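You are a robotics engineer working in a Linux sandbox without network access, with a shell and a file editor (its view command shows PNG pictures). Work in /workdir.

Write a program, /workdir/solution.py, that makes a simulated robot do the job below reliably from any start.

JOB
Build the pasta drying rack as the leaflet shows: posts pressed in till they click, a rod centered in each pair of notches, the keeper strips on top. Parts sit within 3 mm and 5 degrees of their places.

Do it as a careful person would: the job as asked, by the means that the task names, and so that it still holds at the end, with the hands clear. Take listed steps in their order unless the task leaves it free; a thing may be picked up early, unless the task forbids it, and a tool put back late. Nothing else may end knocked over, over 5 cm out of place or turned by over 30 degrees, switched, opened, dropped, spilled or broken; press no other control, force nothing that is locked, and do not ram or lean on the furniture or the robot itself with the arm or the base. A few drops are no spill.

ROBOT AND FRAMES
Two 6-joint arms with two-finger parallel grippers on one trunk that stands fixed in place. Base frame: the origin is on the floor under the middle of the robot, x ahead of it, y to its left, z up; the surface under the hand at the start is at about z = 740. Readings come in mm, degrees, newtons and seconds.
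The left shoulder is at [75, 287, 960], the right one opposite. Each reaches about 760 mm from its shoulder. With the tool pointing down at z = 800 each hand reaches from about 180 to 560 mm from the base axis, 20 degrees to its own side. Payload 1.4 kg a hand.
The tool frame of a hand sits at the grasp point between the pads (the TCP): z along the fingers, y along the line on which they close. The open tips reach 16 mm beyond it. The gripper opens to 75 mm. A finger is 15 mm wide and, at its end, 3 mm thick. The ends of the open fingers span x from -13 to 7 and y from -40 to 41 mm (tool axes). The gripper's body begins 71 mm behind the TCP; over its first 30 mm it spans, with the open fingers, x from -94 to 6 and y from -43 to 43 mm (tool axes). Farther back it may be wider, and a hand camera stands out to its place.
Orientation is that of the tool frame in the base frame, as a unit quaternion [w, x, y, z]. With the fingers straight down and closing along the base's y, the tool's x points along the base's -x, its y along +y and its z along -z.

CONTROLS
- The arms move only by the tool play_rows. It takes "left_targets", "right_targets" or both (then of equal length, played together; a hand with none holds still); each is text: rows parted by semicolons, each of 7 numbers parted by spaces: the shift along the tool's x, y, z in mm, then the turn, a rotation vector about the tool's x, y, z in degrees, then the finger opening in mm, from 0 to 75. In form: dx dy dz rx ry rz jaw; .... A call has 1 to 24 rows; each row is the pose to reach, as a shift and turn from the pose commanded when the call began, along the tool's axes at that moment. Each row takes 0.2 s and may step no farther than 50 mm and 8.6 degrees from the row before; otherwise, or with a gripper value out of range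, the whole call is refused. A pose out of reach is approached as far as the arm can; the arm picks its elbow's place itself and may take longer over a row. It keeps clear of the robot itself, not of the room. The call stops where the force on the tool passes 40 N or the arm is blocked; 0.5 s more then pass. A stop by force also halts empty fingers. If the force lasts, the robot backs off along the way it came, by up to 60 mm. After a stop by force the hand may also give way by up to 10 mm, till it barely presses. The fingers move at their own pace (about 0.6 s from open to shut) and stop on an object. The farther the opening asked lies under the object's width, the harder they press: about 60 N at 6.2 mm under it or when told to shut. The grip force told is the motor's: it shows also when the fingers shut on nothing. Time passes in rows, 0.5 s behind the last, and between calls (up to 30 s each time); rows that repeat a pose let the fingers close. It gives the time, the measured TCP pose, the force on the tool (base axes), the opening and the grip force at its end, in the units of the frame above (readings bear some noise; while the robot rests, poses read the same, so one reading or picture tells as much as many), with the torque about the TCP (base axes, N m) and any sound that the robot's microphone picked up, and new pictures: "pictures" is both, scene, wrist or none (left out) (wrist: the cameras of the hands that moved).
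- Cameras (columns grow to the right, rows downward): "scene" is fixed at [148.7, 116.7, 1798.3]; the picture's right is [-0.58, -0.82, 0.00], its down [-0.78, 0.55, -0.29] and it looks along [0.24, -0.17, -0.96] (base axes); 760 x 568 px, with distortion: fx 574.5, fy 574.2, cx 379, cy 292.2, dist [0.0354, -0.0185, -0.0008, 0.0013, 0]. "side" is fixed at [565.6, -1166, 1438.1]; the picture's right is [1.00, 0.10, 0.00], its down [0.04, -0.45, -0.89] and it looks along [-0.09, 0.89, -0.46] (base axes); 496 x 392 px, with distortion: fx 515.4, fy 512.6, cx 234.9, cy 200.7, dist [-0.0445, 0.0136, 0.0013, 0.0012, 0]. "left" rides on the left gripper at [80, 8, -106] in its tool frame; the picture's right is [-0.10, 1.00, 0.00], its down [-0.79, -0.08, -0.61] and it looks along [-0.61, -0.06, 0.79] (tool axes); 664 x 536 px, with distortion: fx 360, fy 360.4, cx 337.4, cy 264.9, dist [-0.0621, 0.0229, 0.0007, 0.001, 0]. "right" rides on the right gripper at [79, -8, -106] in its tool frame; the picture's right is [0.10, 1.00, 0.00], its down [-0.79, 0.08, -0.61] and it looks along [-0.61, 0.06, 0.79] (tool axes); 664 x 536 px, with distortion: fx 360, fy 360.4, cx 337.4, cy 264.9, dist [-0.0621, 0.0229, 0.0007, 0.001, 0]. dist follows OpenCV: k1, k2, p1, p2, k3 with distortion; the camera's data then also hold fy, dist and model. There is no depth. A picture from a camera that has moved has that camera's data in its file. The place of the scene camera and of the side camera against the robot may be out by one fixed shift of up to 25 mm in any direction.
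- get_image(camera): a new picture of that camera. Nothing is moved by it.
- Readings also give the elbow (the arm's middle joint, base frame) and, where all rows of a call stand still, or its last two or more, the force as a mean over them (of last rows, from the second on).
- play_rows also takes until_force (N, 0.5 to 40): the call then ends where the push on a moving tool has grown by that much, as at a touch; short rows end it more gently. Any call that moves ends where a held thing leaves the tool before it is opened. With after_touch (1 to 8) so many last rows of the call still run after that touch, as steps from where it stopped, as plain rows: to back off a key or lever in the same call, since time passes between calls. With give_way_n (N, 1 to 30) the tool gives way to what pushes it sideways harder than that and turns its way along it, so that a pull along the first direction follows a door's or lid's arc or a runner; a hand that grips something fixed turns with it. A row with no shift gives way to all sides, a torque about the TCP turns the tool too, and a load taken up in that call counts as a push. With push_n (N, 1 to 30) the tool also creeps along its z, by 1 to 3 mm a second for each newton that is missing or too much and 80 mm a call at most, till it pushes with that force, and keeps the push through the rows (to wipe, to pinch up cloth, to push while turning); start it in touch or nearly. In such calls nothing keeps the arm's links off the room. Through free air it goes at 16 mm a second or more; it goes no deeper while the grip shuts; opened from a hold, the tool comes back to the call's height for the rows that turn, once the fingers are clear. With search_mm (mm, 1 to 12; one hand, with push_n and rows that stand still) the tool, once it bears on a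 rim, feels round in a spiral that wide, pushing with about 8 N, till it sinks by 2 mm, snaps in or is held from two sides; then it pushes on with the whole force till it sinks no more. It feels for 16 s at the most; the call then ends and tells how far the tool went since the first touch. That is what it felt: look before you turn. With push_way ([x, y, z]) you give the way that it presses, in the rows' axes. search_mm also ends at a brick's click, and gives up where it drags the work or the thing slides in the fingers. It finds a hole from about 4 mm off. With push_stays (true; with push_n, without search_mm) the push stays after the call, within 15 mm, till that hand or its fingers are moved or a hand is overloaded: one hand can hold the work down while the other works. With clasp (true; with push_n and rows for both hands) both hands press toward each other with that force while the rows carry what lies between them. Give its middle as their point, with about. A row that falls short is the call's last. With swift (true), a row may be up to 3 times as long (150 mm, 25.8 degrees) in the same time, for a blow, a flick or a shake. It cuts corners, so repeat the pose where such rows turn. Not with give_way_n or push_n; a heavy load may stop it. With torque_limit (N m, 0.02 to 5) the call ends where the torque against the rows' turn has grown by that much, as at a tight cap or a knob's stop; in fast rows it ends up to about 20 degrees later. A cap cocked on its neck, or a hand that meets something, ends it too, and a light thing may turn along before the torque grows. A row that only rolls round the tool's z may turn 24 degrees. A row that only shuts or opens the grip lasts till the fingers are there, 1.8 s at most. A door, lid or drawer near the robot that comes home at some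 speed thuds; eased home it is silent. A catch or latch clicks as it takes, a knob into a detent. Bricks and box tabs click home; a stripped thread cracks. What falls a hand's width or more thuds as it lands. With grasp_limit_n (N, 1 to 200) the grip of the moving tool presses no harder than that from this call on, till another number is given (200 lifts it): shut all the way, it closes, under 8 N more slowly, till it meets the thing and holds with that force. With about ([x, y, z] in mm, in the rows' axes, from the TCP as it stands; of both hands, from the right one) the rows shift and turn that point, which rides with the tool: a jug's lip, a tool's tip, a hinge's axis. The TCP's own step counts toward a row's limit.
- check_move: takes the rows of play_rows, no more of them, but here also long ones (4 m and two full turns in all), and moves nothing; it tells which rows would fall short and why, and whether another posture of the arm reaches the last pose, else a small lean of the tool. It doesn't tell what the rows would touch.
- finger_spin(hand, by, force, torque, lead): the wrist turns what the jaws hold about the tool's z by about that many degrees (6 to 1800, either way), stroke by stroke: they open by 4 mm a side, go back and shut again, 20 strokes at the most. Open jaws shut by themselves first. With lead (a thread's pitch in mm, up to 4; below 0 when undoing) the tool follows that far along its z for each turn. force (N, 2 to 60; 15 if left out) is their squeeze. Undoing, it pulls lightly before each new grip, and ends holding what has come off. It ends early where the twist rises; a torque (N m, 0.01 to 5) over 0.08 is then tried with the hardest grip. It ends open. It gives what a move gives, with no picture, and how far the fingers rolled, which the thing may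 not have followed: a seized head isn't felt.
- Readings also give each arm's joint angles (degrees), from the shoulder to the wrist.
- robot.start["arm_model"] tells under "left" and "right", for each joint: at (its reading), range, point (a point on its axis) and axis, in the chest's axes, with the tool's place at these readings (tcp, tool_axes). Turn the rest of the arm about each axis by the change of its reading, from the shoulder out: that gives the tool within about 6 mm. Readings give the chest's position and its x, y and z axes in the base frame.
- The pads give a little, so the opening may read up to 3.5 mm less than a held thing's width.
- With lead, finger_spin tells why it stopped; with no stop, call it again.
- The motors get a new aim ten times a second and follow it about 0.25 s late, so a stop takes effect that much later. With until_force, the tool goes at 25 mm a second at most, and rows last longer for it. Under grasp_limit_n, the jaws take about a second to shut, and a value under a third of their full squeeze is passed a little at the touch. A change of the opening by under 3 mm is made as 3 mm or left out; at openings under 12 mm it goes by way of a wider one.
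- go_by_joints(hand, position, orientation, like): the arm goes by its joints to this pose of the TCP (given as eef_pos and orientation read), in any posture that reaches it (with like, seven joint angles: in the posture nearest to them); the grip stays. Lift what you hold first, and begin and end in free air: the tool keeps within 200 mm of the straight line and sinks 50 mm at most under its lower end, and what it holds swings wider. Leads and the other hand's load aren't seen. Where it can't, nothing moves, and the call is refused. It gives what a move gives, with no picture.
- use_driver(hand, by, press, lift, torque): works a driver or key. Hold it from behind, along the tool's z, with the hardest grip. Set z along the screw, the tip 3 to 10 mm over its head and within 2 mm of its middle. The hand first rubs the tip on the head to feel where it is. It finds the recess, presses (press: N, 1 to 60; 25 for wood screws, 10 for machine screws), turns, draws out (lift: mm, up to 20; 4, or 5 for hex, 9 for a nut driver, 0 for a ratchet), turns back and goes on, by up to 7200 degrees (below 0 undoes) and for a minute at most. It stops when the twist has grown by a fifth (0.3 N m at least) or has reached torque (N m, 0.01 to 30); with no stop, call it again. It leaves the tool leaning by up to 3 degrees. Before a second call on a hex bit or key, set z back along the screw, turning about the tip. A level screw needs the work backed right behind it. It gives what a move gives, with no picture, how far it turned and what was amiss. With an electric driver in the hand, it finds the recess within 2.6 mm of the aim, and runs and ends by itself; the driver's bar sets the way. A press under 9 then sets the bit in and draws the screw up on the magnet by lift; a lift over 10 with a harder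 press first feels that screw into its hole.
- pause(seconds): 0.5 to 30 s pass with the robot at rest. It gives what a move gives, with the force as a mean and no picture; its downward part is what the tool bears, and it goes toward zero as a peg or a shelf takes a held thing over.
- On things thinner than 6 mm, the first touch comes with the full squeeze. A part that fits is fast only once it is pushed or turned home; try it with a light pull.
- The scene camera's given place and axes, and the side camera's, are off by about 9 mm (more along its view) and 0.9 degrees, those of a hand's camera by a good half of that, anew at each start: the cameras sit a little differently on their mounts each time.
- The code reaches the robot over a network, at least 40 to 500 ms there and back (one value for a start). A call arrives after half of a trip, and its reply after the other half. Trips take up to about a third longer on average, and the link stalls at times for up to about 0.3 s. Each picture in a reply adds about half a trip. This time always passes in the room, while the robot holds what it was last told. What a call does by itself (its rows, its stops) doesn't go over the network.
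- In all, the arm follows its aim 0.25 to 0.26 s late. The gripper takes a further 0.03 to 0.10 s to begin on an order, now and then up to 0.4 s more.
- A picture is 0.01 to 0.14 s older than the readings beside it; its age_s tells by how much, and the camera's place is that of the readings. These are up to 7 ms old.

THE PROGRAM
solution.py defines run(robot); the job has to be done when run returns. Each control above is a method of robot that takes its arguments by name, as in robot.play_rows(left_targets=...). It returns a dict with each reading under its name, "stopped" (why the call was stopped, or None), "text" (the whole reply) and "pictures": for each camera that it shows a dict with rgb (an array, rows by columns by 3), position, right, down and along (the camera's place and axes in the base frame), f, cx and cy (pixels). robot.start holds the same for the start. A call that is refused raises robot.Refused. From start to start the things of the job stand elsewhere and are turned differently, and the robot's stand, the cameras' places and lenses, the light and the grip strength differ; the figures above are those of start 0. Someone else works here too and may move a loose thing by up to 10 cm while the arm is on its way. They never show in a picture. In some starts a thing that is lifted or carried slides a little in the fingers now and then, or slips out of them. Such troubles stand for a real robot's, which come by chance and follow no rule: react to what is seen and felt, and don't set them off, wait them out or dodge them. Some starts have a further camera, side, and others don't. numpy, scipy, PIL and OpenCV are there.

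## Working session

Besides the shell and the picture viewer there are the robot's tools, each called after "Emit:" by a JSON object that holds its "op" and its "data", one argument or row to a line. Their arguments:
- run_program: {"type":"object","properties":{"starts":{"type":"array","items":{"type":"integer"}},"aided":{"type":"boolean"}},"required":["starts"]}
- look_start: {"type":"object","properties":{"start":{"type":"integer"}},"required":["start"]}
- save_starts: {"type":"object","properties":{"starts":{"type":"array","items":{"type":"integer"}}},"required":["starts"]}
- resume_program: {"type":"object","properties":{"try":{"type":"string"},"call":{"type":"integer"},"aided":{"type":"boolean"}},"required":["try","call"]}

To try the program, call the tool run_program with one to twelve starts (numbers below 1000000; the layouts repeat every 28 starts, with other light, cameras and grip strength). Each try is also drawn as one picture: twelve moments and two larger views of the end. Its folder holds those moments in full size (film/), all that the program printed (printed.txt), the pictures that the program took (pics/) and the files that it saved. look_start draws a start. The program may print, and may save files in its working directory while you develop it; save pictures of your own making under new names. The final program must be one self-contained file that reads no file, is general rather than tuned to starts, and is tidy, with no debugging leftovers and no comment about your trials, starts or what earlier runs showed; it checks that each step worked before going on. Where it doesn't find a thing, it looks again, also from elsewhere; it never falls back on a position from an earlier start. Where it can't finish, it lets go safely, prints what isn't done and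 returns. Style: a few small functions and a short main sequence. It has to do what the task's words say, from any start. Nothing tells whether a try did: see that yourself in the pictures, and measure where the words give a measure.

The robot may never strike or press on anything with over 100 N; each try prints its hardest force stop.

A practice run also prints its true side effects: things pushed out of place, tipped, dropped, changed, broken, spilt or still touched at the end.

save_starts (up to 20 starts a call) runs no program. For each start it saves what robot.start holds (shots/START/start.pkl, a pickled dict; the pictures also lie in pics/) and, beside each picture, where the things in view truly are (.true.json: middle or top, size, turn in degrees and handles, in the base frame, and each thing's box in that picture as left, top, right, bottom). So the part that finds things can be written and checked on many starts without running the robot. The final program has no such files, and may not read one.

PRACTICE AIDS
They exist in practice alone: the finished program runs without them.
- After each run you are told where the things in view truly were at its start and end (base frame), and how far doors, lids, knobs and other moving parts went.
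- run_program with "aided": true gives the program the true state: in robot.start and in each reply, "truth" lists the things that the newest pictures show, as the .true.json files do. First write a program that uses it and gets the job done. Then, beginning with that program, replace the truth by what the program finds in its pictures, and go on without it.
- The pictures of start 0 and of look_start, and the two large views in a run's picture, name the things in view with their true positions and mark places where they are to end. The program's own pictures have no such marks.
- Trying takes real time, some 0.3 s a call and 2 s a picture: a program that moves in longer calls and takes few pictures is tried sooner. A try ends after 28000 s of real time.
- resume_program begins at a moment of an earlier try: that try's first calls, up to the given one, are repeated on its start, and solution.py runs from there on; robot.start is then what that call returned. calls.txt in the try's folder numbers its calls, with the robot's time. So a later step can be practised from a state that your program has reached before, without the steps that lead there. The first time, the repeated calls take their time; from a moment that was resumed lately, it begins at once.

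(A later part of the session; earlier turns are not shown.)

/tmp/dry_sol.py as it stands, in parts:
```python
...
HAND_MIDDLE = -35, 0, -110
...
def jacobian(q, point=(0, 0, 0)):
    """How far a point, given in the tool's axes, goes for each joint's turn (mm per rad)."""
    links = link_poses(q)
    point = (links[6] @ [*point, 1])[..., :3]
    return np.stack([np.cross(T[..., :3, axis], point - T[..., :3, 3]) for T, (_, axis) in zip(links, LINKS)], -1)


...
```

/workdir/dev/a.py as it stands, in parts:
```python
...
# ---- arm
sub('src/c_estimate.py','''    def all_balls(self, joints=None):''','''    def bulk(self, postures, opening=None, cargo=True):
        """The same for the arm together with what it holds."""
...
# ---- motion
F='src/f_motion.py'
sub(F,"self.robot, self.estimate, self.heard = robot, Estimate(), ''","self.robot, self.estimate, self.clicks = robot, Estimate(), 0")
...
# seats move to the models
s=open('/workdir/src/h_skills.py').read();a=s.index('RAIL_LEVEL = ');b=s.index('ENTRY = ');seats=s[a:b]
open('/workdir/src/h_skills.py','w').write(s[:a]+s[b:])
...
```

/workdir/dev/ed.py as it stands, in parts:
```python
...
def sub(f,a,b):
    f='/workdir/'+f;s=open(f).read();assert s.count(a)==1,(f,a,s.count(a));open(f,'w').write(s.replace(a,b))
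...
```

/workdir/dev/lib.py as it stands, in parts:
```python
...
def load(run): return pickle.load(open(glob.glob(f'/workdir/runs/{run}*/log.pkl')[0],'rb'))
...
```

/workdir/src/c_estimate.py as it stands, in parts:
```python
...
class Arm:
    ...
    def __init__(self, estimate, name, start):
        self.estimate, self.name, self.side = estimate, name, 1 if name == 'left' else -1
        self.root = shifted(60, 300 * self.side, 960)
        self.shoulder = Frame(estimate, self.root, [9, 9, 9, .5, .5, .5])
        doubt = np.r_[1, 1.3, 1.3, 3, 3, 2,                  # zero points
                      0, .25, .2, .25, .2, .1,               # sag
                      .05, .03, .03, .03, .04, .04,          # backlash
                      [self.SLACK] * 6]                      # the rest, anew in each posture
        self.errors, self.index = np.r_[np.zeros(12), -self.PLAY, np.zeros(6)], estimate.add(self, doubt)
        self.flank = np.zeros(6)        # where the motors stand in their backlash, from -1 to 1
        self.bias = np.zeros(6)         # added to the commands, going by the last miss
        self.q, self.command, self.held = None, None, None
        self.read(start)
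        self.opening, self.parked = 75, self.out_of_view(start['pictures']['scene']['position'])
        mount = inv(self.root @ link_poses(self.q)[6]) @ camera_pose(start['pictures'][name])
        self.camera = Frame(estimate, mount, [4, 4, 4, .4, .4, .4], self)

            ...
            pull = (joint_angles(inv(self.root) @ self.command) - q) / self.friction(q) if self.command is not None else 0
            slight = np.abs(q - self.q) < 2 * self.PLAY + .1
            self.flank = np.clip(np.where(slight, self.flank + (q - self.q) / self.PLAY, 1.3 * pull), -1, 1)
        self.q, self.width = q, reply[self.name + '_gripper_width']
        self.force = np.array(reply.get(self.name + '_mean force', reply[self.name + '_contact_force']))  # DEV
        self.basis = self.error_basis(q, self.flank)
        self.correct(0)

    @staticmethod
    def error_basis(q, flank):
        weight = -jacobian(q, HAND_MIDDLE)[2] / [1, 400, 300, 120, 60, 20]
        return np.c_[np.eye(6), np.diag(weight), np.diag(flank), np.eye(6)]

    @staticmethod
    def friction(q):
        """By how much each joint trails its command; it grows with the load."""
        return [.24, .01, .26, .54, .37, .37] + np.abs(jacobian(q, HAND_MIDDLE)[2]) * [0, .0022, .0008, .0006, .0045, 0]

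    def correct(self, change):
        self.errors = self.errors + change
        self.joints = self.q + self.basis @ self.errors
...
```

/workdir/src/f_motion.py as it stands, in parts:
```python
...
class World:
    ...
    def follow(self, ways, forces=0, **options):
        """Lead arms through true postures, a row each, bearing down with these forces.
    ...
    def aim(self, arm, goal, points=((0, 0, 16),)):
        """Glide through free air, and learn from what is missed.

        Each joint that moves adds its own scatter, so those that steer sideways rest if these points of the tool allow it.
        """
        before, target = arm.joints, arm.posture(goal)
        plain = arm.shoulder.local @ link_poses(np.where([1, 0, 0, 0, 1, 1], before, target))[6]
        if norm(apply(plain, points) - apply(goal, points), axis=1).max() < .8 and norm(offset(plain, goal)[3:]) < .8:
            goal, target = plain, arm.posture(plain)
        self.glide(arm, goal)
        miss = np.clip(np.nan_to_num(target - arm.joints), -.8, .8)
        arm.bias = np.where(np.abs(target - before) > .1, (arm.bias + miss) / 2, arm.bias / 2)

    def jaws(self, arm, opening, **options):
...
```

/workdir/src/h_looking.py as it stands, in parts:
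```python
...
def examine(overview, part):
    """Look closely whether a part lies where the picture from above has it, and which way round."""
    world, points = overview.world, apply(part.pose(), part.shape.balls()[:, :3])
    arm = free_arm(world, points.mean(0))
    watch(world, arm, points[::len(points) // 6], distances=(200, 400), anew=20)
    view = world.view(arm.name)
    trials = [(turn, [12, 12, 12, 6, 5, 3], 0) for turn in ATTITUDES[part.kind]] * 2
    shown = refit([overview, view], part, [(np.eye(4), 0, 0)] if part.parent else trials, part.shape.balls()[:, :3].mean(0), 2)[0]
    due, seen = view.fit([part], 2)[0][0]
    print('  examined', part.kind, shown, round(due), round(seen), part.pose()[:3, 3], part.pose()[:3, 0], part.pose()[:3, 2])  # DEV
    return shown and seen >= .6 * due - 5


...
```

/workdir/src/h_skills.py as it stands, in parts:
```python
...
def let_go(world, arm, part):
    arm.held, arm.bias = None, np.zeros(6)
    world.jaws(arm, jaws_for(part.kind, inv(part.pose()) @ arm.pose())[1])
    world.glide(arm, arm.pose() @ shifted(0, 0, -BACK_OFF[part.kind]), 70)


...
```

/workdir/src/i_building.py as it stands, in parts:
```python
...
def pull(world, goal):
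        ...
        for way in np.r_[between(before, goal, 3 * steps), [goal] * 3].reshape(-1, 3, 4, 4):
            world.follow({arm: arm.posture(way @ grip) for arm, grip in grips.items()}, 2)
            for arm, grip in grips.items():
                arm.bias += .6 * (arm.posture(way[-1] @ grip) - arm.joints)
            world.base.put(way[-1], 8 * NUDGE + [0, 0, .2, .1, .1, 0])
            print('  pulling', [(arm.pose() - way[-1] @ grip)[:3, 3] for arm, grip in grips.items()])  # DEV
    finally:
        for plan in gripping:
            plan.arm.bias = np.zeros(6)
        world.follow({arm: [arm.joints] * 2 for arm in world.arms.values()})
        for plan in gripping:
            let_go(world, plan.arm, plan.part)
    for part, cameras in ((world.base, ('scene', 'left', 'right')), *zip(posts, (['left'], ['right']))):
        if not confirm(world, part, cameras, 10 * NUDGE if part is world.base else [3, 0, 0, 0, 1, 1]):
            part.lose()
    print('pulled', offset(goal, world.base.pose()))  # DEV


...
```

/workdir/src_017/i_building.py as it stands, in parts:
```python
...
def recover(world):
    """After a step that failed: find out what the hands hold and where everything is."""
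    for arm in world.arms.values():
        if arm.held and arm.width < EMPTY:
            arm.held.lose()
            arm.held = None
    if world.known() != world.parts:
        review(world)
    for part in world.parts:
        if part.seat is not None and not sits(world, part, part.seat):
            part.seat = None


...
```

```bash
cd /workdir; cat src/d_views.py; cat dev/wrap.py; cat dev/ed.py
```

```text
def warmth(colour):
    """Well above zero for wood, about zero for the robot and the paper, below it for the table."""
    return (colour[..., 0] - colour[..., 1:].mean(-1)) / (colour.mean(-1) + 12)


def balanced(rgb, casts):
    """The picture without its camera's colour cast, going by the table's teal in it and in the pictures before it."""
    image = rgb.astype(np.float32)
    table = image[(warmth(image) < -.22) & (image[..., 1] > .8 * image[..., 2])]
    if len(table) > 8000:
        casts.append(np.median(table, 0) / np.median(table[:, 1]) / TEAL)
    return image / np.clip(np.median(casts or [1], 0), .83, 1.18).astype(np.float32)


def edge_candidates(image, pixels, normals, sorts, reach):
    """Places along each normal that look like the expected edge, and how much so."""
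    steps, along = np.arange(-reach - 4, reach + 4.01, .5), normals[:, ::-1] * [1, -1]
    profile = 0
    for k in (-1, 0, 1):
        at = ((pixels + k * along)[:, None] + steps[:, None] * normals[:, None]).astype(np.float32)
        profile = profile + cv2.remap(image, at, None, cv2.INTER_LINEAR, borderMode=cv2.BORDER_REPLICATE) / 3

    def beside(values, k):
        return values[:, 8 + k:len(steps) - 8 + k]

    change = norm(profile[:, 4:] + profile[:, 3:-1] - profile[:, 1:-3] - profile[:, :-4], axis=2) / 2
    far_in, inward, step, outward, far_out = [beside(np.pad(change, ((0, 0), (2, 2))), k) for k in range(-2, 3)]
    peak = (step > inward) & (step >= np.max([far_in, outward, far_out], 0))
    warm, light = warmth(profile), profile.mean(2)
    warm_in, warm_out, light_in, light_out = beside(warm, -4), beside(warm, 4), beside(light, -4), beside(light, 4)
    contrast = 2 * step / (light_in + light_out + 30)
    on_wood = ramp(contrast, .06, .2) * ramp(warm_out, .04, .14)
    on_other = ramp(warm_in - warm_out, .08, .3) * ramp(warm_out, .3, .1) * ramp(contrast, .04, .12)
    hole = ramp((light_in - light_out) / (light_in + 5), .1, .35)
    outline, crease, hole = ramp(warm_in, .04, .14) * [np.maximum(on_other, .5 * on_wood), .6 * on_wood, hole]
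    grey = .5 * ramp(warm_in, -.15, -.08) * np.maximum(on_other, ramp((light_out - light_in) / (light_out + 5), .1, .35))
    like = peak * np.choose(sorts[:, None], [outline, crease, hole, np.maximum(outline, grey)])
    where = steps[8:-8] + .25 * peak * (inward - outward) / np.minimum(inward - 2 * step + outward, -1e-3)
    best = np.argsort(-like, 1)[:, :max(3, reach // 3)]
    return np.take_along_axis(where, best, 1), np.take_along_axis(like, best, 1)


def nearest_edges(where, like, width):
    trust = like * np.exp(-where ** 2 / (2 * width ** 2))
    pick = np.arange(len(where)), trust.argmax(1)
    return where[pick], trust[pick]


def best_guess(A, done, where, like, weight):
    """The best of many corrections, each drawn by taking a few of the edge candidates at their word.

    A tells how far the edges move for unknowns of unit doubt; done is the correction made so far.
    """
    U, size, V = np.linalg.svd(A, full_matrices=False)
    n = max(1, int((np.abs(U * size).max(0) > .4).sum()))
    B, prior = U[:, :n] * size[:n], -V[:n] @ done
    guesses = [np.zeros((1, n)), prior[None]]
    for _ in range(max(25, 4 * where.shape[1])):
        drawn, doubt = np.tile(prior, (12, 1)), np.eye(n)
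        for _ in range(min(n + 4, 20)):
            spread = ((B @ doubt) * B).sum(1)
            appeal = like.max(1) * weight * np.minimum(spread, 25) * (spread > .5)
            if appeal.sum() <= 0:
                break
            k = RANDOM.choice(len(appeal), p=appeal / appeal.sum())
            miss = where[k] - (drawn @ B[k])[:, None]
            odds = np.log(like[k] + 1e-9) - miss ** 2 / (2 * spread[k] + 1) + RANDOM.gumbel(size=miss.shape)
            gain = doubt @ B[k] / (spread[k] + .3)
            drawn = drawn + np.outer(miss[np.arange(12), odds.argmax(1)] * (odds.max(1) > -5), gain)
            doubt = doubt - np.outer(gain, doubt @ B[k])
        guesses.append(drawn)

    def merit(guess):
        return (nearest_edges(where - (B @ guess)[:, None], like, 1.2)[1] * weight).sum() - ((guess - prior) ** 2).sum()

    def polished(guess):
        for width in (2, 1.5, 1, 1):
            miss, trust = nearest_edges(where - (B @ guess)[:, None], like, width)
            weighted = B.T * trust * weight
            guess = np.linalg.solve(np.eye(n) + weighted @ B, prior + weighted @ (miss + B @ guess))
        return guess

    return V[:n].T @ max(map(polished, sorted(np.vstack(guesses), key=merit)[-8:]), key=merit)


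def in_sight(points, eye, balls, parts):
    """Which points are not behind the robot's plate, these balls or these parts."""
    def past_the_balls(rays):
        abreast = unit(rays) @ middles.T
        along = np.clip(abreast, 0, norm(rays, axis=1)[:, None])
        return ((middles ** 2).sum(1) - 2 * along * abreast + along ** 2 > (balls[:, 3] + 5) ** 2).all(1)

    middles = balls[:, :3] - eye
    seen = np.concatenate([past_the_balls(rays) for rays in np.array_split(points - eye, len(points) // 500 + 1)])
    seen &= ~PLATE.hides(points - 3 * X, eye - 3 * X)
    for part in parts:
        back = inv(part.pose())
        seen[seen] = ~part.shape.hides(apply(back, points[seen]), apply(back, eye))
    return seen


class View:
    """One picture, taken with the robot standing as it does now."""

    def __init__(self, world, name, picture):
        self.world, self.picture, self.camera = world, picture, world.cameras[name]
        self.image = balanced(picture['rgb'], world.casts[name])
        self.open = np.pad(np.ones(np.subtract(self.image.shape[:2], 10), np.uint8), 5)
        if name in world.arms:
            self.mask_hand(world.arms[name])
        self.balls = np.concatenate([arm.all_balls() for arm in world.arms.values() if arm.name != name])

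    def mask_hand(self, arm):
        doubt = np.sqrt(np.diag(self.world.estimate.covariance)[arm.camera.index[:3]].max())
        finger = FINGER_CORNERS + Y * arm.width / 2
        body = list(itertools.product((-94, 6), (-50, 50), (-71, -100)))
        for corners in (finger, finger * [1, -1, 1], body):
            hull = cv2.convexHull(project(self.picture, arm.camera.local, corners).astype(np.int32))
            cv2.polylines(cv2.fillPoly(self.open, [hull], 0), [hull], True, 0, int(8 + 12 * doubt))

    def shows(self, points, parts=()):
        """Which points are in the picture and not behind the robot or these parts."""
        camera = self.camera.pose()
        column, row = np.clip(project(self.picture, camera, points), 0, np.subtract(self.open.shape[::-1], 1)).astype(int).T
        seen = self.open[row, column] > 0
        seen[seen] = in_sight(points[seen], camera[:3, 3], self.balls, parts)
        return seen

    def changes(self):
        """Where things look other than in each of the earlier pictures from above (1), soft shadows aside."""
        least = np.inf
        for rgb in self.world.overviews:
            change = cv2.GaussianBlur(np.log((self.picture['rgb'] + 10.) / (rgb + 10.)), (0, 0), .8)
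            shade = cv2.medianBlur(np.clip(128 + 64 * change.mean(2), 0, 255).astype(np.uint8), 41) / 64 - 2
            least = np.minimum(least, norm(change - shade[..., None], axis=2))
        return ramp(least, .05, .13).astype(np.float32)

    def edges(self, parts):
        """The parts' visible edge points: pixel, outward normal, sort, owner, weight and slopes by the unknowns."""
        camera, found = self.camera.pose(), []
        for k, part in enumerate(parts):
            T = part.pose()
            at, tangent, out, sort = part.shape.seen_from(apply(inv(T), camera[:3, 3]))
            found.append((apply(T, at), tangent @ T[:3, :3].T, out @ T[:3, :3].T, sort, np.full(len(at), k)))
        found = [np.concatenate(column) for column in zip(*found)]
        seen = self.shows(found[0], [part for part in self.world.parts if part.known or part in parts])
        at, tangent, out, sort, owner = [column[seen] for column in found]
        pixels = project(self.picture, camera, at)
        G = np.stack([project(self.picture, camera, at + .1 * axis) - pixels for axis in (X, Y, Z)], 2) * 10
        along = np.einsum('nij,nj->ni', G, tangent)
        normals = unit(along)[:, ::-1] * [1, -1]
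        normals *= np.where(np.einsum('ni,nij,nj->n', normals, G, out) < 0, -1, 1)[:, None]
        ways = np.einsum('ni,nij->nj', normals, G)
        J = self.camera.slopes(at, -ways)
        for k, part in enumerate(parts):
            J[owner == k] += part.slopes(at[owner == k], ways[owner == k])
        return pixels, normals, sort, owner, np.minimum(1, norm(along, axis=1) * .75), J

    def agreement(self, part):
        """Grows with each of the part's edge points that shows where it should, and shrinks with each that does not."""
        pixels, normals, sorts, _, weight, _ = self.edges([part])
        if not len(pixels):
            return 0
        trust = nearest_edges(*edge_candidates(self.image, pixels, normals, np.where(sorts == OUTLINE, GLOSSY, sorts), 2), 1.2)[1]
        return (weight * (sorts != CREASE)) @ (ramp(trust, .1, .4) - .15)

    def fit(self, parts, least=.45, farthest=70):
        """Correct the estimate by this picture, unless too few edges are found.

        Returns for each part how many of its edge points should show and how many do, and whether that was enough.
        """
        estimate = self.world.estimate
        S = np.linalg.cholesky(estimate.covariance + 1e-9 * np.eye(len(estimate.covariance)))
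        done = np.zeros(len(S))
        for turn in range(4):
            pixels, normals, sorts, owner, weight, J = self.edges(parts)
            if len(pixels) < 10:
                estimate.correct(-S @ done)
                return np.zeros((len(parts), 2)), False
            A = J @ S
            spread = np.percentile(norm(A, axis=1), 98)
            reach = int(np.clip(3 * spread, 4, min(farthest, (70, 25, 4, 4)[turn])))
            where, like = edge_candidates(self.image, pixels, normals, sorts, reach)
            change = best_guess(A, done, where, like, weight) if turn < 2 and spread > 1 else 0 * done
            worth = weight / np.maximum(1, np.bincount(owner, weight) / 100)[owner]
            for width in (1.5, 1, .8):
                miss, trust = nearest_edges(where - (A @ change)[:, None], like, width)
                weighted = A.T * trust * worth
                H = np.eye(len(done)) + weighted @ A
                change = np.linalg.solve(H, weighted @ (miss + A @ change) - done)
            done += change
            estimate.correct(S @ change)
        hit = (trust > .12) & (np.abs(miss) < 1.3)
        due = weight * (sorts != CREASE)
        tally = np.stack([np.bincount(owner, w, len(parts)) for w in (due, due * hit)], 1)
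        self.last = pixels, hit, done  # DEV
        if tally[:, 1].sum() < least * max(tally[:, 0].sum(), 25):
            estimate.correct(-S @ done)
            return tally, False
        estimate.covariance = S @ np.linalg.solve(H, S.T)
        return tally, True


# ---- DEV wrapper
import pickle, time, traceback
np.set_printoptions(precision=2, suppress=True, linewidth=200)
LOG = []


class Spy:
    def __init__(self, robot):
        self.r, self.start, self.Refused, self.clock = robot, robot.start, robot.Refused, 0
        LOG.append(('start', {}, robot.start))

    def __getattr__(self, name):
        def call(**kw):
            try:
                r = getattr(self.r, name)(**kw)
            except self.Refused as e:
                LOG.append((name, kw, str(e)))
                raise
            k = dict(r)
            k['pictures'] = {n: dict(p, rgb=cv2.imencode('.png', p['rgb'])[1]) for n, p in r.get('pictures', {}).items()}
            LOG.append((name, kw, k))
            self.clock = r.get('clock', self.clock)
            return r
        return call


real_run = run


def run(robot):
    global print
    import builtins
    t, spy, out, lines = time.time(), Spy(robot), open('dev.txt', 'w'), []

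    def print(*a):
        lines.append(' '.join(map(str, a)))
        out.write(f'[{len(LOG) - 1} {spy.clock:.0f}] ' + lines[-1] + '\n')
    try:
        real_run(spy)
    except Exception:
        print(traceback.format_exc()[-700:])
    finally:
        out.close()
        pickle.dump(LOG, open('log.pkl', 'wb'))
        builtins.print(lines[-1], '| troubles', sum(':' in l for l in lines[:-1]), 'real', round(time.time() - t), 'cpu', round(time.process_time()))
import re
def sub(f,a,b):
    f='/workdir/'+f;s=open(f).read();assert s.count(a)==1,(f,a,s.count(a));open(f,'w').write(s.replace(a,b))
def redef(f,name,new):
    """replace the def (or class) `name` in file f"""
    f='/workdir/'+f;L=open(f).read().split('\n')
    k=[i for i,l in enumerate(L) if re.match(r'\s*(def|class) %s[(:]'%name,l)];assert len(k)==1,(f,name,k);i=k[0]
    ind=len(L[i])-len(L[i].lstrip());j=i+1
    while j<len(L) and (not L[j].strip() or len(L[j])-len(L[j].lstrip())>ind): j+=1
    while not L[j-1].strip(): j-=1
    L[i:j]=new.strip('\n').split('\n') if new.strip() else [];open(f,'w').write('\n'.join(L))
```

```bash
cd /workdir/dev; cp -r ../src ../src_019; cat > /tmp/e1.py <<'EOF'
from ed import *
sub('src/c_estimate.py',"""        self.bias = np.zeros(6)         # added to the commands, going by the last miss
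""","""        self.drag = np.ones(6)          # the joints' friction, against what is usual
        self.start_afresh()
""")
sub('src/c_estimate.py',"""    @staticmethod
    def friction(q):
        \"\"\"By how much each joint trails its command; it grows with the load.\"\"\"
        return [.24, .01, .26, .54, .37, .37] + np.abs(jacobian(q, HAND_MIDDLE)[2]) * [0, .0022, .0008, .0006, .0045, 0]
""","""    def friction(self, q):
        \"\"\"By how much each joint trails its command; it grows with the load.\"\"\"
        return self.drag * ([.24, .01, .26, .54, .37, .37] + np.abs(jacobian(q, HAND_MIDDLE)[2]) * [0, .0022, .0008, .0006, .0045, 0])

    def learn(self, target, way):
        \"\"\"Make up in later commands for what a move to these true angles, turning this way, has missed.\"\"\"
        miss = np.clip(np.nan_to_num(target - self.joints), -.8, .8) * np.abs(way)
        self.lessons = self.lessons + np.abs(way)
        self.bias = self.bias + miss * np.maximum(.3, 1 / (self.lessons + 1))
        self.drag = np.clip(self.drag + .05 * way * miss / self.friction(self.q), .7, 1.4)

    def start_afresh(self):
        \"\"\"Forget what holds only in this posture and under this load.\"\"\"
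        self.bias, self.lessons = np.zeros(6), np.zeros(6)
""")
sub('src/f_motion.py',"""        arm.bias = np.zeros(6)
        self.follow({arm: np.vstack""","""        arm.start_afresh()
        self.follow({arm: np.vstack""")
sub('src/f_motion.py',"""        miss = np.clip(np.nan_to_num(target - arm.joints), -.8, .8)
        arm.bias = np.where(np.abs(target - before) > .1, (arm.bias + miss) / 2, arm.bias / 2)
""","""        way = np.nan_to_num(target - before)
        arm.learn(target, np.sign(way) * (np.abs(way) > .1))
""")
sub('src/h_skills.py',"""    arm.held, arm.bias = None, np.zeros(6)
""","""    arm.held = None
    arm.start_afresh()
""")
sub('src/i_building.py',"""            plan.arm.bias = np.zeros(6)
""","""            plan.arm.start_afresh()
""")
sub('src/h_looking.py',"return shown and seen >= .6 * due - 5","return shown and seen >= max(.6 * due - 5, 20)")
EOF
export PYTHONPATH=$PYTHONPATH:/workdir/dev OMP_NUM_THREADS=1 OPENBLAS_NUM_THREADS=1; python /tmp/e1.py; grep -n "friction\|bias" ../src/*.py dry.py; ./mk.sh; timeout 500 python dry.py 3 | tail -5
```

```text
../src/c_estimate.py:105:        self.drag = np.ones(6)          # the joints' friction, against what is usual
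../src/c_estimate.py:134:            pull = (joint_angles(inv(self.root) @ self.command) - q) / self.friction(q) if self.command is not None else 0
../src/c_estimate.py:147:    def friction(self, q):
../src/c_estimate.py:155:        self.bias = self.bias + miss * np.maximum(.3, 1 / (self.lessons + 1))
../src/c_estimate.py:156:        self.drag = np.clip(self.drag + .05 * way * miss / self.friction(self.q), .7, 1.4)
../src/c_estimate.py:160:        self.bias, self.lessons = np.zeros(6), np.zeros(6)
../src/c_estimate.py:182:        return joints - self.error_basis(joints, way) @ self.errors + way * (self.friction(joints) + way * self.bias)
../src/f_motion.py:157:        The commands lead by what friction and load take.
../src/i_building.py:117:                arm.bias += .6 * (arm.posture(way[-1] @ grip) - arm.joints)
dry.py:12:    m.Arm.friction=staticmethod(lambda q:np.full(6,1e-3));m.Arm.PLAY=np.full(6,1e-4)
1948 ../solution.py
3 The rack is built. cpu 28 sim 1017 r3.7 r1.2 r3.6 r3.1 l6.5 r2.0 l1.5 l1.4 l1.3 l1.2 l1.2 l1.2 l1.2 l1.4 l1.7 r7.9 r1.8 | 2 aside []
```

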